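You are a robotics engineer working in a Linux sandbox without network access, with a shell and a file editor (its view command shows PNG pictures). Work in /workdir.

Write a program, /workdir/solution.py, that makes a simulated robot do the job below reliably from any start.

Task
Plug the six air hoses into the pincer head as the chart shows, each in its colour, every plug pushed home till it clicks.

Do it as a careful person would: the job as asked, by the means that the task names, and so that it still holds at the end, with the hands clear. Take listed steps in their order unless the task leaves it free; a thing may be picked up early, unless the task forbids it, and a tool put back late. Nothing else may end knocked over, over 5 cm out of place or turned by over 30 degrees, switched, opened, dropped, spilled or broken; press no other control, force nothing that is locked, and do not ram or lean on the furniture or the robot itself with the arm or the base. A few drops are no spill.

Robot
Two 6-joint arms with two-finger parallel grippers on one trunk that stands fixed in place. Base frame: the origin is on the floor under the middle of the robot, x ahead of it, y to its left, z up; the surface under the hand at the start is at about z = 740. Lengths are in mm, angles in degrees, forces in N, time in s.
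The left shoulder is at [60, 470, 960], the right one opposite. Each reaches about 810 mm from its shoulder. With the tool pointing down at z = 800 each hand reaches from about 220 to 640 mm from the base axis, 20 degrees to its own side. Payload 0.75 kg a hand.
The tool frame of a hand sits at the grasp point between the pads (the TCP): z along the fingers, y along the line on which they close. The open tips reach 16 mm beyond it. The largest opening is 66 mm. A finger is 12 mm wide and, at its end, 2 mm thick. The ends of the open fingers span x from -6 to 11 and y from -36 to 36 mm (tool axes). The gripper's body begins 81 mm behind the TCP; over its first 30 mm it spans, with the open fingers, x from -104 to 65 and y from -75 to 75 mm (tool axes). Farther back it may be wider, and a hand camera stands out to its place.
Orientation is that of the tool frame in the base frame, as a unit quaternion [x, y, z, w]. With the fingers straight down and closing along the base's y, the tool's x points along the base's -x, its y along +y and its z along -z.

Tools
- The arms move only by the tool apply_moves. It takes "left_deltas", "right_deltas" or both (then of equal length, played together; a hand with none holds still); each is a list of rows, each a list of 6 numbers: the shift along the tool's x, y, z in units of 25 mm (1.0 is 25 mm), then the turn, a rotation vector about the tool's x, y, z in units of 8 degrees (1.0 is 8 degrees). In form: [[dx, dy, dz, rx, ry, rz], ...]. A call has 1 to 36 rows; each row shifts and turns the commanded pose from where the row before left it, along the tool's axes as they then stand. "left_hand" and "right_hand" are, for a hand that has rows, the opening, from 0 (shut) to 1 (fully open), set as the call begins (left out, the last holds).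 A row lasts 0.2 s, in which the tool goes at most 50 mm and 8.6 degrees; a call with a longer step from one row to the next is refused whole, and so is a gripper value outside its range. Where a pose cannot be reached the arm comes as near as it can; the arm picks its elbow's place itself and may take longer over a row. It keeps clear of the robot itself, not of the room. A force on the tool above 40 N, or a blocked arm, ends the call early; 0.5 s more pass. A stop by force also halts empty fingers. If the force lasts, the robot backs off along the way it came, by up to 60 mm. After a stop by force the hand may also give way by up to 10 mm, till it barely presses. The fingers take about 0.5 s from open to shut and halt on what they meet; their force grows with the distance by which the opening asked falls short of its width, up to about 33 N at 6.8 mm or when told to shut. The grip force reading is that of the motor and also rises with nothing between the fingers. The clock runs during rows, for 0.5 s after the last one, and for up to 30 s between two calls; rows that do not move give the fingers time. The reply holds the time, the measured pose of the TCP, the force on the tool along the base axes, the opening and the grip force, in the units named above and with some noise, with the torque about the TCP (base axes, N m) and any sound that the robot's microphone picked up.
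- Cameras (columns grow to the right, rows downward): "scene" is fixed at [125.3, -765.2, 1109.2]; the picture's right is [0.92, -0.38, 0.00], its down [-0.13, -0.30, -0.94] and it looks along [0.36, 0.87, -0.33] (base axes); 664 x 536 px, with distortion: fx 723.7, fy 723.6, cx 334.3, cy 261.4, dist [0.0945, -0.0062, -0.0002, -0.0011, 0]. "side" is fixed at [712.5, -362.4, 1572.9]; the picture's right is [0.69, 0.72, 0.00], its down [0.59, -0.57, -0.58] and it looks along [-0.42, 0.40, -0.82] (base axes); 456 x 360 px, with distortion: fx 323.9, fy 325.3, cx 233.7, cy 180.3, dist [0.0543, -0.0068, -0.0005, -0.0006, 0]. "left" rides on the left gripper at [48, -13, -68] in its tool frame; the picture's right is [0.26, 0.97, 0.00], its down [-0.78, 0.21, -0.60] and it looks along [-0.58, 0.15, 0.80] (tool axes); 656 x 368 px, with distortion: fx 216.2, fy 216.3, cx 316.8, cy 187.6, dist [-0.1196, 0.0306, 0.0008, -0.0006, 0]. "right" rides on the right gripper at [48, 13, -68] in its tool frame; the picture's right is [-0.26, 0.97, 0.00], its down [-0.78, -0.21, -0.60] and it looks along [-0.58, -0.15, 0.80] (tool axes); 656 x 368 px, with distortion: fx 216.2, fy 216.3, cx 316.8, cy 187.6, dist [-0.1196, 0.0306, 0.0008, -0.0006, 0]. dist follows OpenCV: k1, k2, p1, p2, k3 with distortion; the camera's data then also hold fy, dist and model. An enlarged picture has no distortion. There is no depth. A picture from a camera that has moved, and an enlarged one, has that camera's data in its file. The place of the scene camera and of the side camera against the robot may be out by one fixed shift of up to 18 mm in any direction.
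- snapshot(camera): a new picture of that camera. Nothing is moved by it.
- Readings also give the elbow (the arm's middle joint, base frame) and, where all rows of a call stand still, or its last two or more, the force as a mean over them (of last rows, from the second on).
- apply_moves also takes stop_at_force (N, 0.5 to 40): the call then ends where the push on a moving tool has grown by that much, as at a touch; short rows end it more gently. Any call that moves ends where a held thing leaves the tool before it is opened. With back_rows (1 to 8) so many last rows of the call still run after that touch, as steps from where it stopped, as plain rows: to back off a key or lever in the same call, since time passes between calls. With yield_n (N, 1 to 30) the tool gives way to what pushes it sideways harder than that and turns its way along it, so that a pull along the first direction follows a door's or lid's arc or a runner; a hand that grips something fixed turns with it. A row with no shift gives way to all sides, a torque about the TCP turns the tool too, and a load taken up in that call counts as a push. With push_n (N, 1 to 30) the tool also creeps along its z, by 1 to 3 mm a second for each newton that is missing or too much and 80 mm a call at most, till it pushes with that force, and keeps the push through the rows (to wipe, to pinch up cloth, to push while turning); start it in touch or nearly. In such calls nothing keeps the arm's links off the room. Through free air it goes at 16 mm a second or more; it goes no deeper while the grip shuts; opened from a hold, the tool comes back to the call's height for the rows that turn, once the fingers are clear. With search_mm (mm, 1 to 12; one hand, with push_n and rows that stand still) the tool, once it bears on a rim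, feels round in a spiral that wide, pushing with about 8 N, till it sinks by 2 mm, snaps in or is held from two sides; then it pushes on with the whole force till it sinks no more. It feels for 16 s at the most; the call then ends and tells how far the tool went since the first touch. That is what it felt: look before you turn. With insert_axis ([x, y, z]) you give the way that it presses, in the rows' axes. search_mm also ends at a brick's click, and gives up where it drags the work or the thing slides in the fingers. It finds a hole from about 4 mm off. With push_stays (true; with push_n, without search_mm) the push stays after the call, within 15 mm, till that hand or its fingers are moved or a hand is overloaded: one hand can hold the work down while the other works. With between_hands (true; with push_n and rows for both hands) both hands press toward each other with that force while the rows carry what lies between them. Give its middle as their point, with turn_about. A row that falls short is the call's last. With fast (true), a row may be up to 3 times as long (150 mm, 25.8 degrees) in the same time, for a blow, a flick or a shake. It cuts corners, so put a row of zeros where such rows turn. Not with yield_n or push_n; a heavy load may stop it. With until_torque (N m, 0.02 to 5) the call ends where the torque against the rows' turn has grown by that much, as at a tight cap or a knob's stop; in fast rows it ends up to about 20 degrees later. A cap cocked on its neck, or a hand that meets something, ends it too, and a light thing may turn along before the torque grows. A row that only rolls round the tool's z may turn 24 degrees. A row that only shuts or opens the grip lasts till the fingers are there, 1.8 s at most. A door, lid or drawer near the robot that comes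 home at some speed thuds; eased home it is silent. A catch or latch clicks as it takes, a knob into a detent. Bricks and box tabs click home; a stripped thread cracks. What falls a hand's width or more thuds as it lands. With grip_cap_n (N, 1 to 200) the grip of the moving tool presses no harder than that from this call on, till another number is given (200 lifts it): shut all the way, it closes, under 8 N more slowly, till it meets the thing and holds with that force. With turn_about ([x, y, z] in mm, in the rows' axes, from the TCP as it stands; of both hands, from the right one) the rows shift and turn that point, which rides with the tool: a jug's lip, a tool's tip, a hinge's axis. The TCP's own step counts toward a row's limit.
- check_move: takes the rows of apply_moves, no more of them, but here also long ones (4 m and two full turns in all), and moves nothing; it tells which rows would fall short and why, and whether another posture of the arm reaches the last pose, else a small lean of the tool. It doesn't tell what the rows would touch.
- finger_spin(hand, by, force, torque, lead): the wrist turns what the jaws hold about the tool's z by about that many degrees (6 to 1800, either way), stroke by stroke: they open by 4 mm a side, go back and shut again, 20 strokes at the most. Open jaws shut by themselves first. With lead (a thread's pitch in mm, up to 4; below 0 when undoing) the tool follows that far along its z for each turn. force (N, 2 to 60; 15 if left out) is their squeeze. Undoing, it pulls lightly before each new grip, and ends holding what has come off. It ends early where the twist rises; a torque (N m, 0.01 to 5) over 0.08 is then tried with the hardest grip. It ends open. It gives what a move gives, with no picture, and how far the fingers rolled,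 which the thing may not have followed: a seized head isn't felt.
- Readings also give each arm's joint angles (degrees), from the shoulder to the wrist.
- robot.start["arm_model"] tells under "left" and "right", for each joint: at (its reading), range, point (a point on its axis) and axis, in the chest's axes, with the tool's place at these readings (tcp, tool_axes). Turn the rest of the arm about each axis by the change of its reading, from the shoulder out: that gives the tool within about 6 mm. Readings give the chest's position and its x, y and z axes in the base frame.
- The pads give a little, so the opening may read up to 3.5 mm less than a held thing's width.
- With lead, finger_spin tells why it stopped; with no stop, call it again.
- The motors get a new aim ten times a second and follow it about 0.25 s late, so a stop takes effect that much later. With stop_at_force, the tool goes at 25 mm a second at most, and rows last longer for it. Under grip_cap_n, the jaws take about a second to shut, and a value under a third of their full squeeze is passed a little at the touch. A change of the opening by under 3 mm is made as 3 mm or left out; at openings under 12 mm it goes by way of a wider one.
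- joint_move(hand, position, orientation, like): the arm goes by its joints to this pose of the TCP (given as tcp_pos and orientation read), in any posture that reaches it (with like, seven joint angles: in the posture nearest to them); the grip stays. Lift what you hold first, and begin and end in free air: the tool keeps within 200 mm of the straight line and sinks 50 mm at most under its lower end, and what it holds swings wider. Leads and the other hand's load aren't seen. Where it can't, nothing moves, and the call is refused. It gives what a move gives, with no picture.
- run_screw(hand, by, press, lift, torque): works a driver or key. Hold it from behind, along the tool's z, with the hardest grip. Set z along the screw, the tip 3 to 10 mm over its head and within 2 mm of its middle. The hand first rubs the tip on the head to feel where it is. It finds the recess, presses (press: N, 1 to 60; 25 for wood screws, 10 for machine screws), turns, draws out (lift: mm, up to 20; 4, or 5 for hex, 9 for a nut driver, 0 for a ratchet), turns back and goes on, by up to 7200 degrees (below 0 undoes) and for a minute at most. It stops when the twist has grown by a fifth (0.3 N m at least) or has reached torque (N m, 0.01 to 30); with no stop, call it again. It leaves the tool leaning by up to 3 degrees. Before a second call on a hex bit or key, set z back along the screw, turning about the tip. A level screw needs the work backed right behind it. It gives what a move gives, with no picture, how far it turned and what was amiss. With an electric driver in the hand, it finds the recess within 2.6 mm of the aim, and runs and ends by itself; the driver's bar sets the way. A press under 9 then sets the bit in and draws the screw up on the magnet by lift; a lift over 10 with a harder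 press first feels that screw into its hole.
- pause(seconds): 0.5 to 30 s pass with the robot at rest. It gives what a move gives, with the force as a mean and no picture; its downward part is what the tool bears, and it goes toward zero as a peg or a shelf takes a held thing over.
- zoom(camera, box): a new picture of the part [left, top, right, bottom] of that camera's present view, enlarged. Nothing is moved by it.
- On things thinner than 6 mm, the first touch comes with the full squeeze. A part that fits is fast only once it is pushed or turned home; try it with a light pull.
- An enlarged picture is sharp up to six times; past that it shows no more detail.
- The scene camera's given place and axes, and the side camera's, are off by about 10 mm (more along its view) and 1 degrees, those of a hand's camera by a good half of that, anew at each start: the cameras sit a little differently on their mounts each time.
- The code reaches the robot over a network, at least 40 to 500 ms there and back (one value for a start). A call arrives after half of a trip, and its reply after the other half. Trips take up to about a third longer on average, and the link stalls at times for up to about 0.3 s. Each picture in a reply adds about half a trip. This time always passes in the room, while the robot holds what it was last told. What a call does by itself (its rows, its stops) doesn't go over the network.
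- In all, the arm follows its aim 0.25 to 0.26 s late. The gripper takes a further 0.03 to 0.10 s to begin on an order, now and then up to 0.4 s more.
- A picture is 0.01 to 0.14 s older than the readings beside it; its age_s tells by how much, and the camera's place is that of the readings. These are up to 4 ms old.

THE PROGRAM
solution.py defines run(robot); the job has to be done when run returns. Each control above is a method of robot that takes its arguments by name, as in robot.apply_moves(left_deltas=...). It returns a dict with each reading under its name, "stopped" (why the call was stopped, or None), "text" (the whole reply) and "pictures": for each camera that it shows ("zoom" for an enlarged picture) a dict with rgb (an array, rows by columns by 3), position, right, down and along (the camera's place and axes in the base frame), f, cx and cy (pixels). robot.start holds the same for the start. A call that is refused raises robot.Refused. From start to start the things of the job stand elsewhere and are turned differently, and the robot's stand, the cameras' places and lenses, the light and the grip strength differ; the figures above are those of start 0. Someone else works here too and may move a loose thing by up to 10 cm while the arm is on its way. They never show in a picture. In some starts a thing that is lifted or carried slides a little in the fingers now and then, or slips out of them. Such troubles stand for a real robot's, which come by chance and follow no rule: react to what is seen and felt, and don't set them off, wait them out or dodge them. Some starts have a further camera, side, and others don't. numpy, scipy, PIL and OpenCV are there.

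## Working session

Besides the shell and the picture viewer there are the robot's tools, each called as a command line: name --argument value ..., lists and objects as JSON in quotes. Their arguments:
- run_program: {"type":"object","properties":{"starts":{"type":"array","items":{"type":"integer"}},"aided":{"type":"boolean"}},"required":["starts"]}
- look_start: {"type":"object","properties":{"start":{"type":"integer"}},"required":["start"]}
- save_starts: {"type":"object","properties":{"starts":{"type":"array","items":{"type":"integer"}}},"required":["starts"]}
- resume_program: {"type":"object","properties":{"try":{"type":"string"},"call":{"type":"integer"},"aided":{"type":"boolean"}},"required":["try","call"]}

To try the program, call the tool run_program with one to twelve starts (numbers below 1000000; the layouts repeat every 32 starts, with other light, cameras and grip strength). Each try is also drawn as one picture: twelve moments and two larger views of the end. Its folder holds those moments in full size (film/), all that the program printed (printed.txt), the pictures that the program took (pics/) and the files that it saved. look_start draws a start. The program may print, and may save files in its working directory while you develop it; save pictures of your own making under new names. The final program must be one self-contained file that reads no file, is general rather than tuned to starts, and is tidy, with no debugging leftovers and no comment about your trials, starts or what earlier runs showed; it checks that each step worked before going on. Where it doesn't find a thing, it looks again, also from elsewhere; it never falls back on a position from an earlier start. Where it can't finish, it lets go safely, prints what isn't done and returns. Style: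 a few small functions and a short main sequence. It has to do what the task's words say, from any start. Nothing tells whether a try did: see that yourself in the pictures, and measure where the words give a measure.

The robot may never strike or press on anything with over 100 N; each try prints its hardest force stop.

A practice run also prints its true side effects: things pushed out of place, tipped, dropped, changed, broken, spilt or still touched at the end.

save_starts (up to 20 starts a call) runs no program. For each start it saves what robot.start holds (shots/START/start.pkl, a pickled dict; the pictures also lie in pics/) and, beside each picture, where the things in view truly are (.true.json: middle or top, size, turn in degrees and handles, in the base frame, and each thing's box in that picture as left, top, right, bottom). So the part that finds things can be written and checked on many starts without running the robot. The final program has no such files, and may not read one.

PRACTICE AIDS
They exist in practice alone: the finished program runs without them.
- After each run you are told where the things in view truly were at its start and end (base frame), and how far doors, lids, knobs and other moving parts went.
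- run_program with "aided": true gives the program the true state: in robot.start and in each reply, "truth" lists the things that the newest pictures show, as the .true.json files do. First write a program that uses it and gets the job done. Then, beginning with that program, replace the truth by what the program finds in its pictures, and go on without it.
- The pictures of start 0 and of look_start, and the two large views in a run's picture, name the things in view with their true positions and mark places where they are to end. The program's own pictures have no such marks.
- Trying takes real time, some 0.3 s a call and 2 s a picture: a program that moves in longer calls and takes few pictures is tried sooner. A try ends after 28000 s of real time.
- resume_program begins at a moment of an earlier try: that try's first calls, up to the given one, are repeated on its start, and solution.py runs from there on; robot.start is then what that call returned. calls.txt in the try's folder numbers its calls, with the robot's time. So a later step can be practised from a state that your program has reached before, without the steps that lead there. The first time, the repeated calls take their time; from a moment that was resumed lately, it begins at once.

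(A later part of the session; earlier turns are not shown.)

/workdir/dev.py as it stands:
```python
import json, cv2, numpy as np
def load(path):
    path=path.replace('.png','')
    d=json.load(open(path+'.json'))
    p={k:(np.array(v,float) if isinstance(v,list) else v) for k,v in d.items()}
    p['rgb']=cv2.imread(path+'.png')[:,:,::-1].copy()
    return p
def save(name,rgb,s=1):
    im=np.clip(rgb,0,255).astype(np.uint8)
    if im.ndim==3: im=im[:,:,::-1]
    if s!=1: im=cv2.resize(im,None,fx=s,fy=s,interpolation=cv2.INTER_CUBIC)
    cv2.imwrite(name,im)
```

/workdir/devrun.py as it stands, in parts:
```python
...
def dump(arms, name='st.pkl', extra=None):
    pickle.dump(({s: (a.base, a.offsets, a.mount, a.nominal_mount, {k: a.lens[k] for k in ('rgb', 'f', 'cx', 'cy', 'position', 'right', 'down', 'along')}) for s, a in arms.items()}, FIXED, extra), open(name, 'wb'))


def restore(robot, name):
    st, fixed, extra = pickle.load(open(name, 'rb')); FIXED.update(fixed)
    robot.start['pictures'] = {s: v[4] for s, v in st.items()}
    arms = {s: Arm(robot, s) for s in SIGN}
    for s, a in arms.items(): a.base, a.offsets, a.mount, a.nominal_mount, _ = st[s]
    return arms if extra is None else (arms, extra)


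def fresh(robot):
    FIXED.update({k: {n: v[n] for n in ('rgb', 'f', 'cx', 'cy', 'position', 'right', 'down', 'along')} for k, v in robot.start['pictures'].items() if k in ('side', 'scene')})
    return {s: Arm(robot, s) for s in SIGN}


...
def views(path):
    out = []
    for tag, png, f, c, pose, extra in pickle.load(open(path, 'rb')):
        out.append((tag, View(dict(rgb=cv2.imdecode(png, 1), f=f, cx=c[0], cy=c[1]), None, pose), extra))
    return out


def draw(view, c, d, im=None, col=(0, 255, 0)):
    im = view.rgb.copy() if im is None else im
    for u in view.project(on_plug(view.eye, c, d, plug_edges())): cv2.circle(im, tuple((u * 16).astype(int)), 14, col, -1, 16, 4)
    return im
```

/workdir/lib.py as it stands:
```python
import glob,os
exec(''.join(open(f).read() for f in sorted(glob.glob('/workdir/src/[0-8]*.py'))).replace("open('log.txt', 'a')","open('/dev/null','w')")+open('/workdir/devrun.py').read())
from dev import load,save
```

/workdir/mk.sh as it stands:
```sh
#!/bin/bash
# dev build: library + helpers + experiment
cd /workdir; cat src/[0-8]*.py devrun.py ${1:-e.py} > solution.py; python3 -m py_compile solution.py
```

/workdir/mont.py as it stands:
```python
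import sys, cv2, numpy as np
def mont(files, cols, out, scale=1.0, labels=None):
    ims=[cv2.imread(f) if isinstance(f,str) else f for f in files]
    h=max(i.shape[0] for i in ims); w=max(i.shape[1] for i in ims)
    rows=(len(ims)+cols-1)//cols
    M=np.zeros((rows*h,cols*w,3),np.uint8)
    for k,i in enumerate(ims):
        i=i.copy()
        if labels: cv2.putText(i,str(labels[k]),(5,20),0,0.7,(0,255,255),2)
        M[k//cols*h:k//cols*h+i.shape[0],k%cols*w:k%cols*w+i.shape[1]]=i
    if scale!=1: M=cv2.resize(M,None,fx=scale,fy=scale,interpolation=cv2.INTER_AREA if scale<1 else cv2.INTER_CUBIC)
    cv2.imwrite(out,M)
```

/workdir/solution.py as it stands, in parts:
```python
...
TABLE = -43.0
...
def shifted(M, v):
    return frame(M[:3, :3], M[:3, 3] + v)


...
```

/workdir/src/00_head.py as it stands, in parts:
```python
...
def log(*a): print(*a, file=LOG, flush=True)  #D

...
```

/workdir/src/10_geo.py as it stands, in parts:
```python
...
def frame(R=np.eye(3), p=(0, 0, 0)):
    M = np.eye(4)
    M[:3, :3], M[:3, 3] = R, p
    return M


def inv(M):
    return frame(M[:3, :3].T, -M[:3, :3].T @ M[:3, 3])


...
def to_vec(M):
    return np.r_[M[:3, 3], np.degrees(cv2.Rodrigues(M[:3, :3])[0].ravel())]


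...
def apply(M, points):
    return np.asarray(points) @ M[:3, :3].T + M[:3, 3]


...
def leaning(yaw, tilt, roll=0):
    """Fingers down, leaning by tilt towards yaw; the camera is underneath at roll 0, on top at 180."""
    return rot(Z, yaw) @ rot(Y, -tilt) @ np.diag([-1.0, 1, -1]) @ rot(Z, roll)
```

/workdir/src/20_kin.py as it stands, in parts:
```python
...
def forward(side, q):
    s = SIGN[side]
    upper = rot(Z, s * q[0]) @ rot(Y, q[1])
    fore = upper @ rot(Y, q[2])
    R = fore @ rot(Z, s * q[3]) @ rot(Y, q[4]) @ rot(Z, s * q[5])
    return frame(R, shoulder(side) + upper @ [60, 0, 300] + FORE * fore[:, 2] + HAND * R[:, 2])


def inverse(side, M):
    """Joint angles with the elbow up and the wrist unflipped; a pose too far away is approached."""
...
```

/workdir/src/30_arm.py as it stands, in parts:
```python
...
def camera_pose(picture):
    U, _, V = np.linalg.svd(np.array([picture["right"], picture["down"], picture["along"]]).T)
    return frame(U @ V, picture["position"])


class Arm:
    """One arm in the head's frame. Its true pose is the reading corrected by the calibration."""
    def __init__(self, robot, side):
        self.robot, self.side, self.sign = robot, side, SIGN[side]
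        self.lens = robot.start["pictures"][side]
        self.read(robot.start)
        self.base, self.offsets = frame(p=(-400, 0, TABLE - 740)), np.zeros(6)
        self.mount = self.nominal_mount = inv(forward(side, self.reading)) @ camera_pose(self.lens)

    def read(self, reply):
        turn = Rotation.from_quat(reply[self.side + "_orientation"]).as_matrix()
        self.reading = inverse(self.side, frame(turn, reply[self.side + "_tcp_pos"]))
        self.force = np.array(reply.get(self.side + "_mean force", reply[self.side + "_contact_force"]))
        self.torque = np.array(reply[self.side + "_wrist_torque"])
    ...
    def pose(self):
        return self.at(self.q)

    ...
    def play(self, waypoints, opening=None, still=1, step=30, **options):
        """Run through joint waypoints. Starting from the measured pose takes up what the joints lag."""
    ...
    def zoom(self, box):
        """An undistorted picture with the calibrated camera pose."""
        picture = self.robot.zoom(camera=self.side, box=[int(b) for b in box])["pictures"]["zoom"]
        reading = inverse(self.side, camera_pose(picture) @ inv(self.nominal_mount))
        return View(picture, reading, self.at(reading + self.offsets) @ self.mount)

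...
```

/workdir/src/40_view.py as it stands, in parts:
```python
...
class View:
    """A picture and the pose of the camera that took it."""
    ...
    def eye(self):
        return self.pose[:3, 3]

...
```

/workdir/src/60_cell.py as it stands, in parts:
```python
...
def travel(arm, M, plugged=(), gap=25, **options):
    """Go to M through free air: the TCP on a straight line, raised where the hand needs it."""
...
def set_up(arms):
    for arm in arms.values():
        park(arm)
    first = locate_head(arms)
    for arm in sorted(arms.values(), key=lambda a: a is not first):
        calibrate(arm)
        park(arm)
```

View /workdir/v/a.png

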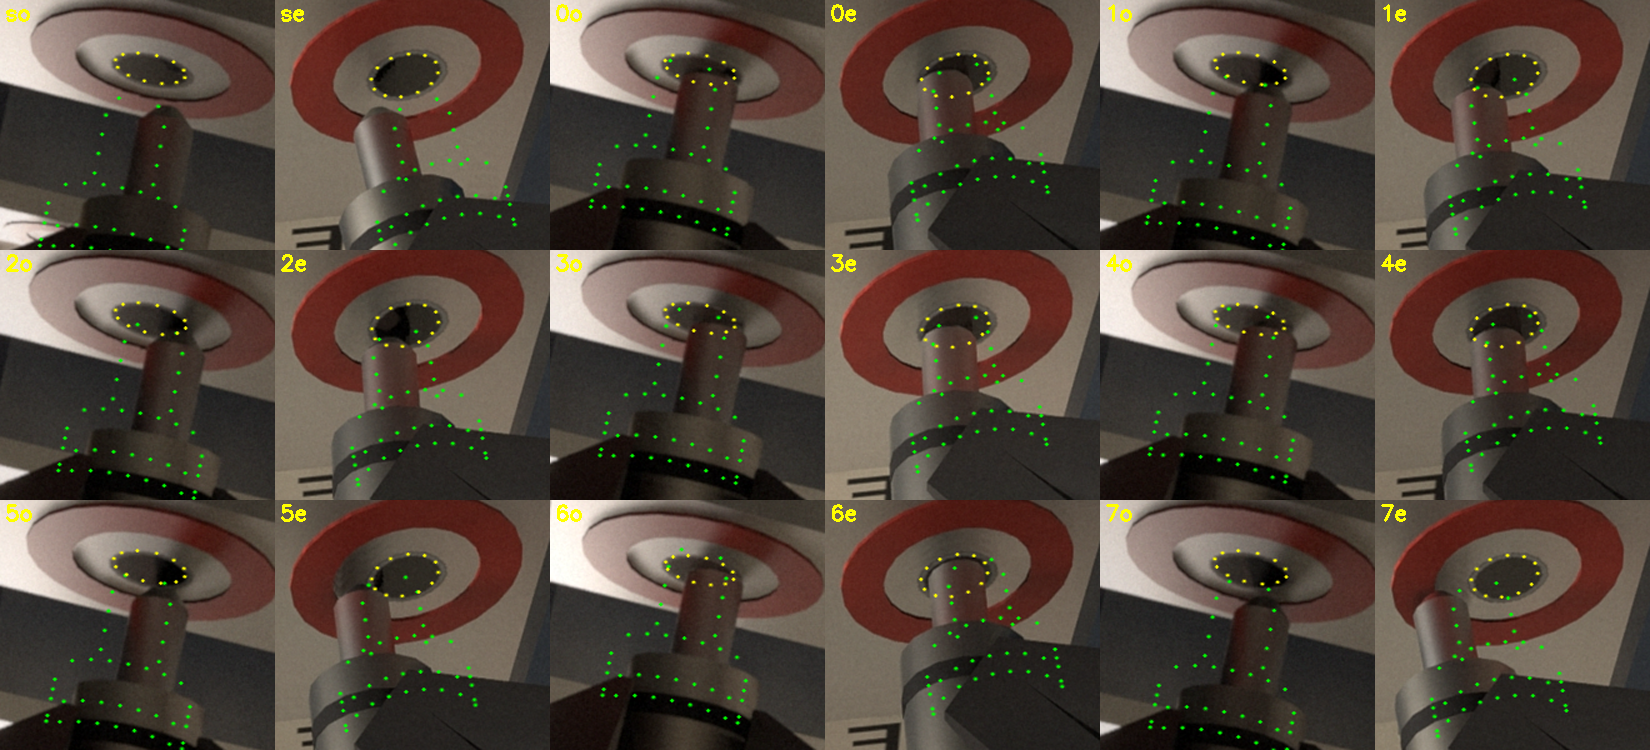

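```bash
cd /workdir && grep -E "held|expect|near" runs/016_start6/log.txt; cat > t.py <<'E'
from lib import *
st,_,(c,d,hole)=pickle.load(open('runs/016_start6/st2.pkl','rb')); mount=st['left'][2]
print(np.round(c,2),np.round(d,3))
V=[x for x in views('runs/016_start6/views.pkl')[1:5]]+[x for x in views('runs/018_start6/views.pkl') if x[0] in ('so','6o')]
ims=[]
p=apply(inv(mount),c+5*d); F=900; C=np.array([250,250])-p[:2]/p[2]*F
for tag,v,e in V:
    k=F/v.f; A=np.array([[k,0,C[0]-k*v.centre[0]],[0,k,C[1]-k*v.centre[1]]])
    im=cv2.warpAffine(v.rgb,A,(500,500),flags=cv2.INTER_CUBIC); im=(255*(im/255)**0.7).astype(np.uint8)
    w=View(dict(rgb=im,f=F,cx=C[0],cy=C[1]),None,mount)
    ims.append(draw(w,c,d)[...,::-1])
from mont import mont
mont(ims,3,'v/a.png',1,[t for t,_,_ in V])
E
python3 t.py
```

```text
near red[133.9 214.6 -35.7]h-114p0s0.52
expect [ 2.8  0.9 14.6] [18.4  0.8 28.8]
held [ 2.4 -0.3 14.5] tip [18.8 -0.4 27.8] ang 39.0 -0.3 [np.float64(0.37), np.float64(0.38), np.float64(0.38)]
held [ 2.5 -0.4 14.2] tip [18.4 -0.6 27.9] ang 40.6 -0.3 [np.float64(0.36), np.float64(0.37), np.float64(0.37)]
held [ 2.4 -1.3 14.4] tip [18.7 -1.4 27.6] ang 39.0 -0.5 [np.float64(0.3), np.float64(0.31), np.float64(0.31)]
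held [ 2.3 -1.2 14.1] tip [18.  -1.3 28. ] ang 41.6 -0.2 [np.float64(0.3), np.float64(0.31), np.float64(0.31)]
held [-6.9 -0.9  5.7] tip [ 2.3 -0.9 24.6] ang 63.9 -0.1 [np.float64(0.18), np.float64(0.41), np.float64(0.41)]
[ 2.3 -1.2 14.1] [ 0.7 -0.   0.7]
```

View /workdir/v/a.png

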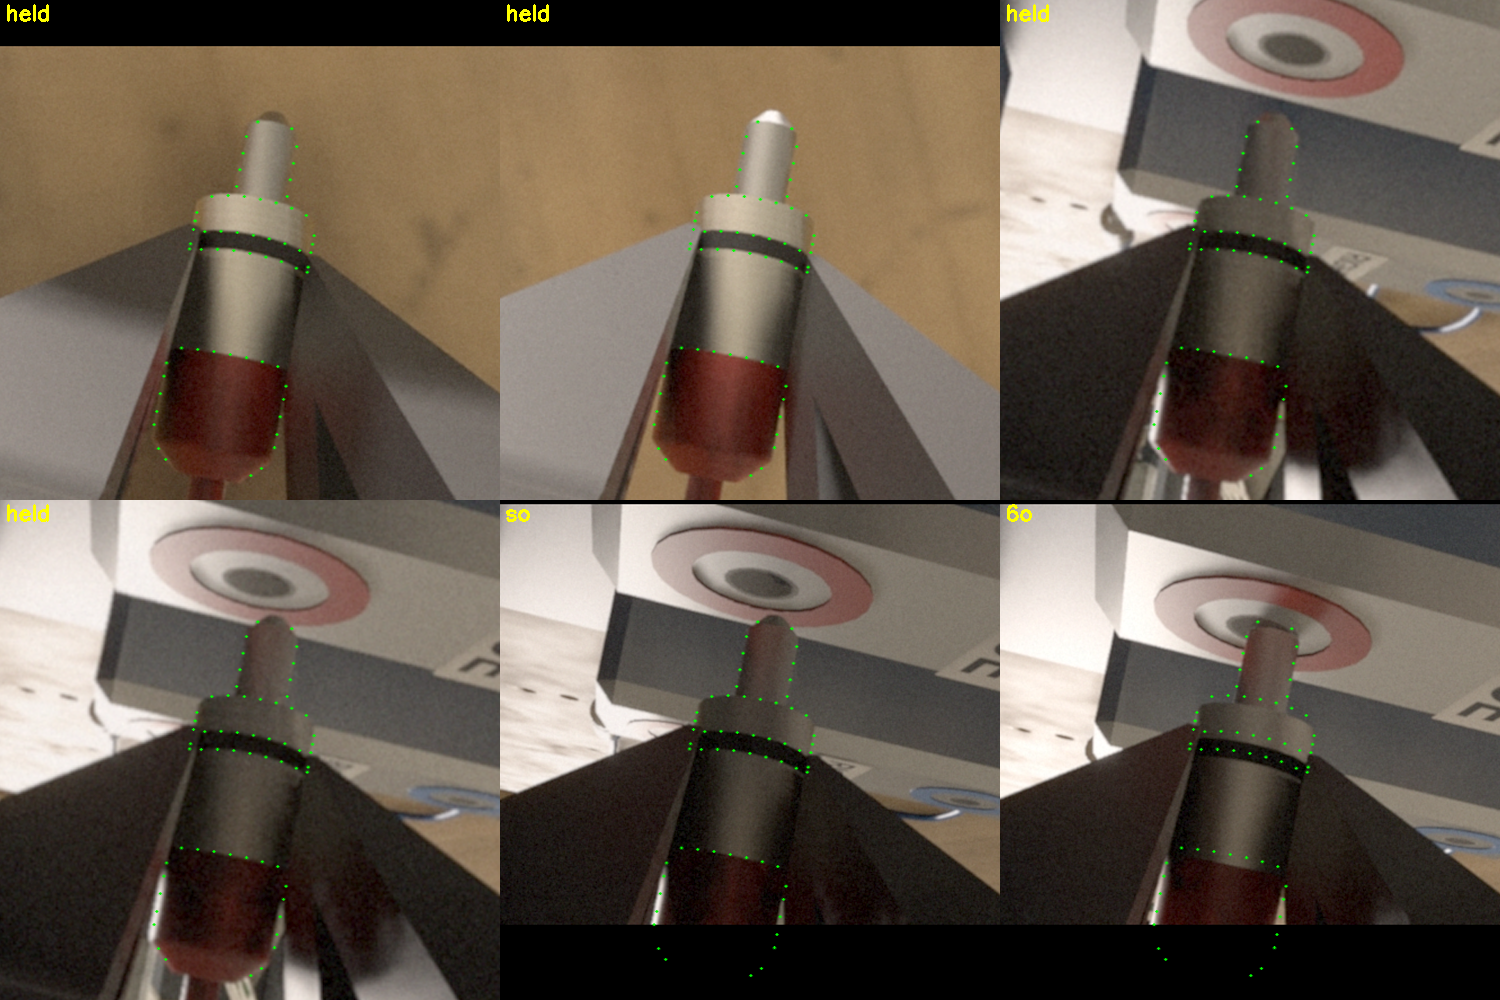

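```bash
cd /workdir && cat > t.py <<'E'
from lib import *
np.set_printoptions(precision=2)
st,_,(c,d,hole)=pickle.load(open('runs/016_start6/st2.pkl','rb')); mount=st['left'][2]
for tag,v,e in views('runs/018_start6/views.pkl'):
    if tag[-1]=='o':
        T=v.pose@inv(mount); print(tag,to_vec(inv(e[0])@T), apply(T,c+21*d)-hole, apply(e[0],c+21*d)-hole)
E
python3 t.py; grep -A12 "TRY" runs/018_start6/log.txt | head -20
```

```text
so [-1.2   2.41  2.11 -0.46 -0.17  0.04] [ 3.05 -3.23  2.27] [ 0.41 -0.72  2.64]
0o [-1.22  1.5   1.78  0.03 -0.08 -0.11] [ 1.34 -3.39 -1.65] [-0.11 -1.2  -1.41]
1o [-1.17  1.39  1.57  0.01 -0.15 -0.05] [ 2.25 -4.55 -0.58] [ 0.88 -2.51 -0.45]
2o [-1.29  1.54  1.39  0.05 -0.16 -0.06] [ 3.4  -4.25 -0.75] [ 1.9  -2.26 -0.84]
3o [-1.03  1.53  1.68 -0.02 -0.21 -0.09] [ 2.27 -3.24 -1.99] [ 0.75 -1.18 -1.7 ]
4o [-1.1   1.74  1.46  0.04 -0.15 -0.05] [ 2.33 -2.6  -1.8 ] [ 0.63 -0.69 -1.69]
5o [-1.34  1.37  1.56  0.06 -0.17 -0.01] [ 2.36 -5.6  -0.85] [ 1.02 -3.45 -0.86]
6o [-1.09  1.21  1.35  0.02 -0.18 -0.14] [ 1.72 -1.14 -2.27] [ 0.56  0.69 -2.23]
7o [-1.25  1.32  1.59  0.06 -0.15 -0.02] [ 2.78 -6.47 -0.8 ] [ 1.5  -4.37 -0.72]
TRY [-0.2  0.2  1.5] [-1.1  0.2 -1.1] [-1.3  3.7  5.2]
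   l 264.0 p [65.2  9.2 33.5] e [ -2.9   1.5 -19.2] F [ 3.5 -4.5 -4. ] q [ 47  47  78  63  35 -91] w 12.0 
   l 266.6 p [72.2  6.  51.5] e [ 2.9 -1.6 17.2] F [-0.9  0.9  2.1] q [ 46  45  78  65  35 -93] w 12.0 
   l 269.0 p [69.4  7.  33.4] e [ 0.2 -0.6 -0.8] F [-0.9  1.5  1.8] q [ 46  47  78  65  34 -93] w 12.0 
   l 271.1 p [69.2  6.6 31.6] e [-0.3 -0.4  3.9] F [-1.6  3.1  4.9] q [ 46  47  78  66  34 -94] w 12.0 
TRY [ 0.2 -0.6  1.7] [-0.1 -1.1 -0.1] [-1.6  3.1  4.9]
   l 274.4 p [66.6  8.5 34.5] e [ -2.5   1.9 -19.1] F [ 4.8 -5.4 -5.2] q [ 46  47  77  63  35 -91] w 12.2 
   l 276.7 p [73.9  5.5 52.2] e [ 3.6 -2.1 17.9] F [ 0.9 -0.4  2.3] q [ 46  45  78  65  35 -93] w 12.2 
   l 279.1 p [69.7  7.9 32.8] e [-0.5  0.4 -1.4] F [-0.1  0.2  1.2] q [ 46  47  78  65  35 -94] w 12.2 
   l 281.5 p [70.2  7.4 34.8] e [-0.  -0.2  0.5] F [1.  0.2 2.2] q [ 46  47  77  65  35 -93] w 12.4 
   l 283.9 p [70.2  6.9 31.2] e [-0.1 -0.5  3.5] F [-0.4  2.   5. ] q [ 46  48  77  66  35 -94] w 12.4 
TRY [ 0.8 -0.3  3. ] [ 0.9 -0.8 -0.5] [-0.4  2.   5. ]
   l 287.3 p [66.6  9.  33.1] e [ -3.6   2.1 -20.1] F [ 4.7 -5.6 -4.2] q [ 46  47  77  63  36 -91] w 12.2 
   l 289.6 p [72.3  7.  50.4] e [ 4.  -0.5 16.1] F [-1.3  1.1  1.5] q [ 46  45  78  64  35 -92] w 12.2 
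   l 292.0 p [68.7  6.7 35.8] e [ 0.4 -0.9  1.6] F [ 1.  -0.8  2.1] q [ 46  47  78  66  34 -94] w 12.2 
   l 294.4 p [67.5  7.5 32.6] e [-0.7 -0.1 -1.6] F [-0.8 -0.1  1.2] q [ 47  47  78  65  35 -93] w 12.2 
   l 296.8 p [69.3  8.  35.2] e [1.  0.4 1. ] F [-0.7  1.   1.8] q [ 46  47  78  66  34 -94] w 12.2 
   l 299.1 p [68.9  7.9 30.4] e [-0.4 -0.1  2.6] F [-0.9  3.6  5.6] q [ 46  47  78  67  34 -95] w 12.2 
TRY [0.1 0.3 3.5] [-0.3  0.3 -1.4] [-0.9  3.6  5.6]
   l 302.4 p [65.2  9.7 32.1] e [ -3.7   1.8 -20.2] F [ 4.5 -5.1 -4.9] q [ 47  47  78  64  35 -92] w 12.4 
```

```bash
cd /workdir && cat > e.py <<'E'


def run(robot):
    np.set_printoptions(precision=2)
    arms, (c, d, hole) = restore(robot, '/workdir/runs/016_start6/st2.pkl')
    def probe(arm, tag):
        s = arm.side
        T = frame(Rotation.from_quat(arm.reply[s + "_orientation"]).as_matrix(), arm.reply[s + "_tcp_pos"])
        r = robot.zoom(camera=s, box=[100, 50, 400, 220]); p = r['pictures']['zoom']
        r2 = robot.snapshot(camera=s); p2 = r2['pictures'][s]
        r3 = robot.pause(seconds=0.5)
        T3 = frame(Rotation.from_quat(r3[s + "_orientation"]).as_matrix(), r3[s + "_tcp_pos"])
        log('PR', tag, s, arm.width, (inv(T) @ camera_pose(p))[:3, 3], (inv(T) @ camera_pose(p2))[:3, 3], (inv(T3) @ camera_pose(p2))[:3, 3], arm.nominal_mount[:3, 3], to_vec(inv(T) @ forward(s, arm.reading)), 'j', np.delete(r3[s + '_joint angles'], 2) - arm.reading)
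        return r, r2
    r, r2 = probe(arms['left'], 'a'); log(r.keys(), r['text'], r2['text'], r['pictures']['zoom'].keys())
    arm = arms['right']; probe(arm, 'park')
    for o in (30, 10, 66):
        arm.play([], opening=o, still=6); probe(arm, 'open')
    for yaw, tilt, roll in ((15, 42, 0), (90, 40, 180), (90, 40, 0)):
        travel(arm, frame(leaning(yaw, tilt, roll), (0, -200, 150)), still=4); probe(arm, 'pose')
E
./mk.sh
```

```text
(no output)
```

resume_program --try "016_start6" --call 92 --aided true

```text
start 6: the program ran to its end; ended at 293 s after 30 calls; force stops 0; side effects: wh plug2a is still touched; picture: runs/019_start6/film.png
truly, at the start (base frame, mm): blue air hose middle [341.0, 289.0, 743.0]; blue hose plug middle [280.0, 208.0, 747.0], turned -25.0 degrees; blue hose plug middle [320.0, 190.0, 747.0], turned -24.0 degrees; red air hose middle [413.0, 308.0, 743.0]; red hose plug middle [376.0, 214.0, 747.0], turned -8.0 degrees; red hose plug middle [420.0, 207.0, 747.0], turned 172.0 degrees; red air hose middle [531.0, 245.0, 743.0]; red hose plug middle [472.0, 164.0, 747.0], turned -23.0 degrees; red hose plug middle [512.0, 146.0, 747.0], turned 156.0 degrees; red air hose middle [255.0, -331.0, 743.0]; red hose plug middle [254.0, -230.0, 747.0], turned 166.0 degrees; red hose plug middle [298.0, -239.0, 747.0], turned 167.0 degrees; blue air hose middle [409.0, -411.0, 743.0]; blue hose plug middle [382.0, -314.0, 747.0], turned 172.0 degrees; blue hose plug middle [426.0, -311.0, 747.0], turned 3.0 degrees; blue air hose middle [527.0, -355.0, 743.0]
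truly, at the end (base frame, mm): blue air hose middle [341.0, 289.0, 743.0]; blue hose plug middle [280.0, 208.0, 747.0], turned -25.0 degrees; blue hose plug middle [320.0, 190.0, 747.0], turned -24.0 degrees; red air hose middle [413.0, 308.0, 743.0]; red hose plug middle [376.0, 214.0, 747.0], turned -8.0 degrees; red hose plug middle [420.0, 207.0, 747.0], turned 172.0 degrees; red air hose middle [488.0, 1.0, 833.0]; red hose plug middle [406.0, -53.0, 804.0], turned 90.0 degrees; red hose plug middle [519.0, 104.0, 754.0], turned -142.0 degrees; red air hose middle [255.0, -331.0, 743.0]; red hose plug middle [254.0, -230.0, 747.0], turned 166.0 degrees; red hose plug middle [298.0, -239.0, 747.0], turned 167.0 degrees; blue air hose middle [409.0, -411.0, 743.0]; blue hose plug middle [382.0, -314.0, 747.0], turned 172.0 degrees; blue hose plug middle [426.0, -311.0, 747.0], turned 3.0 degrees; blue air hose middle [527.0, -355.0, 743.0]
```

```bash
cd /workdir && grep -v "^   [lr] " runs/019_start6/log.txt | cut -c1-400
```

```text
PR a left 12.2 [ 46.6  -12.01 -66.29] [ 46.53 -12.01 -66.21] [ 46.57 -12.63 -66.49] [ 47.44 -13.95 -68.41] [ 0.  0. -0.  0.  0.  0.] j [ 0.07  0.07 -0.05  0.28 -0.55 -0.29]
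dict_keys(['stopped', 'text', '1.94 times; it has an f, cx and cy of its own', 'truth', 'pictures']) 1.94 times; it has an f, cx and cy of its own taken dict_keys(['position', 'right', 'down', 'along', 'f', 'cx', 'cy', 'age_s', 'rgb'])
PR park right 65.9 [ 47.58  12.98 -66.99] [ 47.58  12.98 -66.99] [ 47.44  12.96 -67.09] [ 47.63  13.04 -67.23] [0. 0. 0. 0. 0. 0.] j [-0.07  0.07 -0.04 -0.02  0.02  0.01]
PR open right 30.0 [ 47.32  13.19 -67.2 ] [ 47.32  13.19 -67.2 ] [ 47.32  13.19 -67.1 ] [ 47.63  13.04 -67.23] [-0.  0. -0.  0.  0.  0.] j [-0.04  0.16 -0.12 -0.03  0.1  -0.07]
PR open right 10.1 [ 47.69  13.24 -67.09] [ 47.69  13.24 -67.09] [ 47.66  13.33 -67.09] [ 47.63  13.04 -67.23] [-0.  0. -0.  0.  0.  0.] j [-0.06  0.04 -0.08 -0.02  0.09 -0.1 ]
PR open right 65.9 [ 47.7   13.28 -66.98] [ 47.7   13.28 -66.98] [ 47.98  13.38 -66.97] [ 47.63  13.04 -67.23] [0. 0. 0. 0. 0. 0.] j [ 0.01  0.04 -0.06 -0.04  0.08 -0.1 ]
travel 17 lift 0.0 0.0 0.0
PR pose right 65.9 [ 48.03  13.33 -67.06] [ 48.18  13.26 -67.07] [ 47.66  13.36 -67.13] [ 47.63  13.04 -67.23] [ 0. -0. -0.  0.  0.  0.] j [ 0.02  0.12 -0.01 -0.11  0.02  0.08]
travel 20 lift 0.0 0.0 0.0
PR pose right 65.9 [ 47.42  12.57 -66.71] [ 47.29  12.46 -66.69] [ 47.59  12.62 -66.99] [ 47.63  13.04 -67.23] [-0. -0. -0.  0.  0.  0.] j [-0.07  0.1  -0.01  0.   -0.03 -0.03]
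travel 31 lift 0.0 0.0 0.0
PR pose right 65.9 [ 47.5   12.86 -66.88] [ 47.5   12.86 -66.88] [ 47.36  12.76 -66.9 ] [ 47.63  13.04 -67.23] [0. 0. 0. 0. 0. 0.] j [-0.04  0.04 -0.04 -0.04  0.01  0.1 ]
```

```bash
cd /workdir && cat > t.py <<'E'
from lib import *
np.set_printoptions(precision=2)
for s in ('left','right'):
    A=[]
    for k in range(40):
        r=pickle.load(open(f'shots/{k}/start.pkl','rb'))
        T=frame(Rotation.from_quat(r[s+"_orientation"]).as_matrix(), r[s+"_tcp_pos"]); C=camera_pose(r['pictures'][s]); F=forward(s,np.delete(r[s+'_joint angles'],2))
        A.append(np.r_[(inv(T)@C)[:3,3],(inv(F)@C)[:3,3],to_vec(inv(F)@T), r['chest position']])
        if k<8: print(k,A[-1])
    A=np.array(A); print(s,'mean',A.mean(0),'\nsd',A.std(0))
print(r['pictures']['left']['position'], r['left_tcp_pos'], r['left_joint angles'])
E
python3 t.py
```

```text
0 [ 46.66 -11.24 -67.63  46.91 -10.99 -67.74   0.16   0.29  -0.17   0.03  -0.08  -0.09  -0.1   -0.1  959.9 ]
1 [ 48.43 -11.48 -67.97  48.7  -11.3  -67.9    0.18   0.19   0.01  -0.02  -0.07   0.01   0.    -0.1  960.  ]
2 [ 48.53 -12.27 -68.05  48.47 -11.88 -67.34  -0.16   0.5    0.62  -0.03  -0.1   -0.09  -0.2    0.   960.1 ]
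3 [ 46.57 -13.69 -67.88  46.88 -13.2  -68.21   0.23   0.64  -0.42  -0.08  -0.08  -0.06   0.1    0.1  959.9 ]
4 [ 47.14 -13.8  -67.99  47.14 -13.51 -68.08  -0.16   0.26  -0.19   0.01  -0.14   0.03  -0.1   -0.   960.1 ]
5 [ 47.1  -13.6  -67.99  47.51 -13.36 -68.57   0.4    0.32  -0.61  -0.    -0.03  -0.09   0.1    0.   960.1 ]
6 [ 47.44 -13.95 -68.41  47.85 -13.76 -68.46   0.33   0.2   -0.11  -0.03  -0.06   0.03   0.     0.   960.1 ]
7 [ 48.08 -11.33 -67.91  48.6  -11.43 -67.94   0.56  -0.16   0.01   0.04   0.04   0.03  -0.2    0.1  960.1 ]
left mean [ 47.44 -12.86 -67.86  47.7  -12.66 -67.88   0.21   0.22  -0.06   0.    -0.05  -0.02  -0.03   0.01 960.02] 
sd [0.9  0.96 0.43 0.89 0.93 0.5  0.2  0.28 0.28 0.06 0.05 0.05 0.13 0.1  0.11]
0 [ 47.87  12.07 -67.06  48.19  11.97 -67.43   0.35  -0.    -0.34  -0.12   0.01   0.06  -0.1   -0.1  959.9 ]
1 [ 47.13  12.47 -66.97  47.29  12.25 -66.93   0.09  -0.24  -0.01  -0.02  -0.07   0.06   0.    -0.1  960.  ]
2 [ 47.01  12.34 -67.37  47.46  12.45 -67.74   0.47   0.08  -0.36   0.03   0.02  -0.02  -0.2    0.   960.1 ]
3 [ 48.06  12.94 -67.22  48.34  12.73 -67.02   0.21  -0.12   0.17  -0.05  -0.05  -0.04   0.1    0.1  959.9 ]
4 [ 47.6   12.83 -67.59  47.84  12.42 -68.08   0.24  -0.53  -0.51  -0.    -0.03   0.16  -0.1   -0.   960.1 ]
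5 [ 47.8   12.87 -67.57  48.37  12.65 -67.58   0.41  -0.22  -0.13  -0.05  -0.15   0.07   0.1    0.   960.1 ]
6 [ 47.63  13.04 -67.23  47.96  12.71 -67.67   0.23  -0.22  -0.49  -0.15  -0.11   0.07   0.     0.   960.1 ]
7 [ 47.23  12.14 -67.49  47.34  11.9  -67.31   0.07  -0.21   0.14  -0.    -0.04  -0.03  -0.2    0.1  960.1 ]
right mean [ 47.72  12.72 -67.13  47.93  12.41 -67.2    0.17  -0.37  -0.11   0.01  -0.05   0.04  -0.03   0.01 960.02] 
sd [0.72 0.42 0.48 0.73 0.41 0.61 0.23 0.21 0.33 0.06 0.05 0.06 0.13 0.1  0.11]
[ 377.2  311.2 1126.6] [422.3, 324.8, 1057.6] [21.8, 6.8, 0.0, 81.9, 0.0, 92.6, 21.6]
```

```bash
cd /workdir && cat > e.py <<'E'


def run(robot):
    arms = fresh(robot); D = []; z0 = Arm.zoom
    def zoom(arm, box):
        v = z0(arm, box); s = arm.side
        r = robot.pause(seconds=0.5)
        D.append((s, arm.reading, v.reading, arm.nominal_mount, inverse(s, frame(Rotation.from_quat(r[s + "_orientation"]).as_matrix(), r[s + "_tcp_pos"])), np.delete(r[s + '_joint angles'], 2)))
        return v
    Arm.zoom = zoom
    set_up(arms)
    pickle.dump(D, open('D.pkl', 'wb'))
E
./mk.sh
```

```text
(no output)
```

run_program --starts '[6,0]' --aided true

```text
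start 6: the program ran to its end; ended at 240 s after 104 calls; force stops 0; side effects: none; picture: runs/020_start6/film.png
truly, at the start (base frame, mm): blue air hose middle [341.0, 289.0, 743.0]; blue hose plug middle [280.0, 208.0, 747.0], turned -25.0 degrees; blue hose plug middle [320.0, 190.0, 747.0], turned -24.0 degrees; red air hose middle [413.0, 308.0, 743.0]; red hose plug middle [376.0, 214.0, 747.0], turned -8.0 degrees; red hose plug middle [420.0, 207.0, 747.0], turned 172.0 degrees; red air hose middle [531.0, 245.0, 743.0]; red hose plug middle [472.0, 164.0, 747.0], turned -23.0 degrees; red hose plug middle [512.0, 146.0, 747.0], turned 156.0 degrees; red air hose middle [255.0, -331.0, 743.0]; red hose plug middle [254.0, -230.0, 747.0], turned 166.0 degrees; red hose plug middle [298.0, -239.0, 747.0], turned 167.0 degrees; blue air hose middle [409.0, -411.0, 743.0]; blue hose plug middle [382.0, -314.0, 747.0], turned 172.0 degrees; blue hose plug middle [426.0, -311.0, 747.0], turned 3.0 degrees; blue air hose middle [527.0, -355.0, 743.0]
truly, at the end (base frame, mm): blue air hose middle [341.0, 289.0, 743.0]; blue hose plug middle [280.0, 208.0, 747.0], turned -25.0 degrees; blue hose plug middle [320.0, 190.0, 747.0], turned -24.0 degrees; red air hose middle [413.0, 308.0, 743.0]; red hose plug middle [376.0, 214.0, 747.0], turned -8.0 degrees; red hose plug middle [420.0, 207.0, 747.0], turned 172.0 degrees; red air hose middle [531.0, 245.0, 743.0]; red hose plug middle [472.0, 164.0, 747.0], turned -23.0 degrees; red hose plug middle [512.0, 146.0, 747.0], turned 156.0 degrees; red air hose middle [255.0, -331.0, 743.0]; red hose plug middle [254.0, -230.0, 747.0], turned 166.0 degrees; red hose plug middle [298.0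, -239.0, 747.0], turned 167.0 degrees; blue air hose middle [409.0, -411.0, 743.0]; blue hose plug middle [382.0, -314.0, 747.0], turned 172.0 degrees; blue hose plug middle [426.0, -311.0, 747.0], turned 3.0 degrees; blue air hose middle [527.0, -355.0, 743.0]

start 0: the program ran to its end; ended at 206 s after 104 calls; force stops 0; side effects: none; picture: runs/020_start0/film.png
truly, at the start (base frame, mm): blue air hose middle [282.0, 370.0, 743.0]; blue hose plug middle [268.0, 269.0, 747.0], turned 5.0 degrees; blue hose plug middle [312.0, 273.0, 747.0], turned 6.0 degrees; red air hose middle [422.0, 379.0, 743.0]; red hose plug middle [384.0, 285.0, 747.0], turned -9.0 degrees; red hose plug middle [427.0, 278.0, 747.0], turned 170.0 degrees; red air hose middle [524.0, 373.0, 743.0]; red hose plug middle [534.0, 273.0, 747.0], turned 19.0 degrees; red hose plug middle [576.0, 287.0, 747.0], turned -162.0 degrees; red air hose middle [289.0, -278.0, 744.0]; red hose plug middle [231.0, -197.0, 747.0], turned 24.0 degrees; red hose plug middle [269.0, -177.0, 747.0], turned -123.0 degrees; blue air hose middle [322.0, -270.0, 744.0]; blue hose plug middle [333.0, -170.0, 747.0], turned -19.0 degrees; blue hose plug middle [376.0, -183.0, 747.0], turned -20.0 degrees; blue air hose middle [503.0, -278.0, 743.0]
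truly, at the end (base frame, mm): blue air hose middle [282.0, 370.0, 743.0]; blue hose plug middle [268.0, 269.0, 747.0], turned 5.0 degrees; blue hose plug middle [312.0, 273.0, 747.0], turned 6.0 degrees; red air hose middle [422.0, 379.0, 743.0]; red hose plug middle [384.0, 285.0, 747.0], turned -9.0 degrees; red hose plug middle [427.0, 278.0, 747.0], turned 170.0 degrees; red air hose middle [524.0, 373.0, 743.0]; red hose plug middle [534.0, 273.0, 747.0], turned 19.0 degrees; red hose plug middle [576.0, 287.0, 747.0], turned -162.0 degrees; red air hose middle [289.0, -278.0, 744.0]; red hose plug middle [231.0, -197.0, 747.0], turned 24.0 degrees; red hose plug middle [269.0, -177.0, 747.0], turned -123.0 degrees; blue air hose middle [322.0, -270.0, 744.0]; blue hose plug middle [333.0, -170.0, 747.0], turned -19.0 degrees; blue hose plug middle [376.0, -183.0, 747.0], turned -20.0 degrees; blue air hose middle [503.0, -278.0, 743.0]
```

```bash
cd /workdir && cat > t.py <<'E'
from lib import *
np.set_printoptions(precision=2)
for p in sorted(glob.glob('runs/020*/D.pkl')):
    D=pickle.load(open(p,'rb'))
    for s in ('left','right'):
        A=[];B=[];R=[]
        for side,q,qv,m,q2,qj in D:
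            if side!=s: continue
            T=forward(s,q2); C=forward(s,qv)@m
            R.append(np.r_[to_vec(inv(T)@C@inv(frame(m[:3,:3]))), to_vec(inv(T)@forward(s,q))])
            A.append(np.c_[T[:3,:3],np.eye(3)]); B.append(C[:3,3]-T[:3,3])
            if s=='left' and 'start6' in p: print(q2.round(),R[-1])
        x=np.linalg.lstsq(np.vstack(A),np.concatenate(B),rcond=None)[0]
        print(p,s,'sd',np.std(R,0),'fit',x,'res',np.std(np.vstack(A)@x-np.concatenate(B)))
E
python3 t.py
```

```text
runs/020_start0/D.pkl left sd [1.06 1.   0.51 0.07 0.05 0.05 0.14 0.14 0.12 0.05 0.03 0.02] fit [ 47.51 -12.62 -67.62   0.79   1.37   0.28] res 0.20795618682795153
runs/020_start0/D.pkl right sd [0.72 0.55 0.21 0.05 0.08 0.06 0.12 0.13 0.12 0.06 0.04 0.03] fit [ 47.48  12.67 -67.62  -0.19  -0.74  -0.55] res 0.16756823116800604
[54. 34. 61. -6. 77. 34.] [ 47.26 -13.67 -67.69  -0.01  -0.07   0.11   0.26   0.34   0.16   0.     0.     0.  ]
[58. 55. 36. -5. 89. 89.] [ 48.19 -13.62 -67.92  -0.07  -0.05  -0.02  -0.14   0.26   0.11  -0.01   0.    -0.11]
[ 71.  46.  61. -31.  67.  83.] [ 47.36 -14.43 -67.89  -0.07   0.02   0.05  -0.07  -0.01   0.27   0.     0.     0.  ]
[56. 53. 38.  0. 88. 56.] [ 47.7  -13.81 -68.17  -0.05   0.05   0.06   0.1    0.2    0.1    0.     0.     0.  ]
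[57. 46. 52. -1. 73.  8.] [ 46.33 -13.48 -67.47   0.05  -0.07   0.    -0.15   0.23   0.33   0.     0.     0.  ]
[ 49.  29.  89.  25.  38. -47.] [ 46.23 -12.75 -67.1    0.05  -0.1   -0.04  -0.15  -0.05   0.32   0.     0.     0.  ]
[ 53.  43.  50.   0.  87. -36.] [ 45.93 -12.57 -67.87  -0.09  -0.06   0.04   0.3    0.01   0.2   -0.08   0.08   0.  ]
[ 50.  49.  47.  13.  76. -62.] [ 45.87 -12.46 -67.98  -0.06  -0.14   0.04  -0.2   -0.06  -0.26  -0.09  -0.07   0.01]
[ 43.  49.  53.  25.  77. -91.] [ 45.97 -11.49 -67.53  -0.07  -0.22   0.11  -0.34   0.41  -0.28  -0.08  -0.06   0.12]
[ 50.  50.  48.  10.  81. 100.] [ 48.89 -13.46 -67.49  -0.24  -0.01   0.05  -0.26   0.19   0.16  -0.15   0.05  -0.01]
[37. 51. 57. 41. 78. 76.] [ 48.98 -13.87 -67.63  -0.01  -0.04   0.01   0.34  -0.29  -0.36   0.18  -0.07  -0.05]
[ 48.  44.  59.  17.  66. 124.] [ 48.86 -12.71 -67.23  -0.15  -0.04   0.01  -0.11  -0.11   0.28   0.     0.     0.  ]
[40. 33. 92. 59. 43. 85.] [ 48.61 -12.61 -66.7   -0.05  -0.12  -0.04   0.07  -0.02   0.21   0.     0.     0.  ]
[ 50.  25. 102.  40.  19. 126.] [ 48.62 -11.89 -66.79  -0.21  -0.12   0.07   0.06  -0.15   0.18   0.     0.     0.  ]
[ 76.  44.  71. -50.  65. -80.] [ 47.54 -11.2  -68.05  -0.09  -0.18   0.09   0.01  -0.2    0.    -0.04   0.     0.11]
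[ 68.  53.  41. -25.  82. -99.] [ 47.26 -11.03 -68.01  -0.13  -0.13   0.11  -0.06  -0.21  -0.02  -0.02   0.     0.11]
runs/020_start6/D.pkl left sd [1.11 0.99 0.43 0.08 0.07 0.05 0.19 0.2  0.21 0.07 0.04 0.06] fit [ 47.48 -12.55 -67.62  -0.08  -1.49   0.31] res 0.20831905851511318
runs/020_start6/D.pkl right sd [0.48 0.49 0.27 0.06 0.06 0.05 0.22 0.21 0.15 0.05 0.03 0.05] fit [ 47.48  12.61 -67.58  -0.18   0.66  -0.5 ] res 0.23049000010623477
```

```bash
cd /workdir && python3 - <<'E'
import re
s=open('src/30_arm.py').read()
s=s.replace('''        self.lens = robot.start["pictures"][side]
        self.read(robot.start)
        self.base, self.offsets = frame(p=(-400, 0, TABLE - 740)), np.zeros(6)
        self.mount = self.nominal_mount = inv(forward(side, self.reading)) @ camera_pose(self.lens)

    def read(self, reply):
        turn = Rotation.from_quat(reply[self.side + "_orientation"]).as_matrix()
        self.reading = inverse(self.side, frame(turn, reply[self.side + "_tcp_pos"]))
''','''        self.lens, self.gaps = robot.start["pictures"][side], [np.zeros(3)]
        self.read(robot.start)
        self.base, self.offsets = frame(p=(-400, 0, TABLE - 740)), np.zeros(6)
        turn = inv(self.tcp) @ camera_pose(self.lens)
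        self.mount = self.nominal_mount = frame(turn[:3, :3], (47.5, 12.6 * self.sign, -67.6))

    def read(self, reply):
        """Take in a reply. The TCP's reading is shifted to agree with the places that pictures give."""
        turn = Rotation.from_quat(reply[self.side + "_orientation"]).as_matrix()
        self.tcp = frame(turn, reply[self.side + "_tcp_pos"])
        self.reading = inverse(self.side, shifted(self.tcp, np.median(self.gaps, 0)))
''')
s=s.replace('''        reading = inverse(self.side, camera_pose(picture) @ inv(self.nominal_mount))
''','''        tcp = camera_pose(picture) @ inv(self.nominal_mount)
        self.gaps.append(tcp[:3, 3] - self.tcp[:3, 3])
        reading = inverse(self.side, tcp)
''')
open('src/30_arm.py','w').write(s)
s=open('devrun.py').read()
s=s.replace("'down', 'along')}) for s, a in arms.items()}","'down', 'along')}, a.gaps) for s, a in arms.items()}")
s=s.replace("    for s, a in arms.items(): a.base, a.offsets, a.mount, a.nominal_mount, _ = st[s]","    for s, a in arms.items(): a.base, a.offsets, a.mount, a.nominal_mount, _, a.gaps = st[s]; a.read(robot.start)")
open('devrun.py','w').write(s)
E
ls runs/016_start6 runs/015_start6; tail -50 runs/016_start6/solution.py | sed -n '/def run/,$p'; sed -n '/def run/,$p' runs/015_start6/solution.py
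```

```text
runs/015_start6:
calls.txt
film
film.png
log.txt
pics
printed.txt
solution.py
st.pkl
views.pkl

runs/016_start6:
calls.txt
film
film.png
log.txt
pics
printed.txt
solution.py
st2.pkl
views.pkl
def run(robot):
    arms = restore(robot, '/workdir/runs/015_start6/st.pkl'); arm = arms['left']
    travel(arm, frame(leaning(-90, 42, 180), (50, 360, 150)), still=3)
    v = arm.zoom([90, 0, 566, 268])
    P = [plug_at(v, 'red', u) for u in sleeve_spots(v, 'red')]; P = [p for p in P if p.score > .35]; log(P)
    p = min(P, key=lambda p: norm(p.centre[:2] - [130, 215]))
    held = pick(arm, p, (42, 0, 180), ())
    hole = PORTS['TOE red']
    for yaw in range(0, -120, -15): M = upright(held, yaw, hole); log(yaw, arm.joints(M), arm.room(M))
    yaw = -90
    travel(arm, upright(held, yaw, hole + 25 * Z), gap=12, still=2)
    peek(arm, [80, 100, 0], 250)
    for h in (8, 3):
        arm.settle(upright(held, yaw, hole + h * Z))
        v = arm.look(hole + 18 * Z, 62)
        held = measure_held(v, arm, held); hole, seen = find_hole(v, PORTS['TOE red']); log('hole', hole - PORTS['TOE red'], seen, 'tip', apply(arm.pose, held.at(TIP)) - hole)
    peek(arm, hole, 60)
    dump(arms, 'st2.pkl', (held.centre, held.axis, hole))
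    arm.settle(upright(held, yaw, hole + 2.5 * Z))
    for h in (-3, -8, -12, -12, -12, -12, -12, -12):
        arm.straight(upright(held, yaw, hole + h * Z), step=2, still=3); log('tip', apply(arm.pose, held.at(TIP)) - hole, arm.torque)
        if h > -10: peek(arm, hole, 60)
    peek(arm, hole, 60); in_hand(arm, held)
def run(robot):
    arms = fresh(robot); set_up(arms); dump(arms)
    for arm in arms.values():
        for y, z in ((360, 150), (230, 150)):
            for x in (50, 20, -10, -40):
                M = frame(leaning(arm.sign * 90, 42, 180), (x, -arm.sign * y, z))
                if arm.room(M) > 2: break
            travel(arm, M, still=3, opening=66)
            keep(arm.zoom([90, 0, 566, 268]), 'survey')
        park(arm)
```

```bash
cd /workdir && cat > t.py <<'E'
from lib import *
np.set_printoptions(precision=2)
D=np.load('runs/017_start6/D.npy')
def jac(s,q):
    M=forward(s,q); J=[]
    for j in range(6):
        N=forward(s,q+1e-3*np.eye(6)[j]); J.append(np.r_[(N[:3,3]-M[:3,3])/1000, cv2.Rodrigues(N[:3,:3]@M[:3,:3].T)[0].ravel() if 0 else Rotation.from_matrix(N[:3,:3]@M[:3,:3].T).as_rotvec()]/np.radians(1e-3))
    return np.array(J).T
for r in D[:5]:
    c,q,F,T=r[:6],r[6:12],r[12:15],r[15:]
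    tau=-jac('right',q).T@np.r_[F,T]
    print((c-q),tau,tau/np.radians(c-q))
E
python3 t.py
```

```text
[-0.07  0.15 -0.11 -0.11  0.03  0.05] [ 0.23  1.   -0.46 -0.12 -0.2   0.04] [-185.07  376.89  245.9    60.43 -362.74   42.01]
[-0.26  0.81 -0.28 -0.43 -0.2   0.09] [ 0.01  4.02 -2.33 -0.3  -0.75  0.08] [ -2.65 286.06 476.12  39.47 211.85  52.68]
[-0.43  1.56 -0.59 -0.85 -0.46  0.26] [-0.25  7.18 -4.13 -0.53 -1.41  0.1 ] [ 33.66 264.17 402.27  35.81 174.61  21.99]
[ 1.34  1.34 -0.61 -1.24 -1.09  0.08] [ 2.49  6.22 -3.66 -1.31 -1.87  0.08] [106.46 265.32 344.27  60.75  97.95  53.11]
[-2.26  1.4  -0.53 -0.2  -0.69 -0.12] [-2.58  6.9  -3.38  0.13 -1.03 -0.1 ] [ 65.51 282.83 369.07 -37.72  86.07  46.8 ]
```

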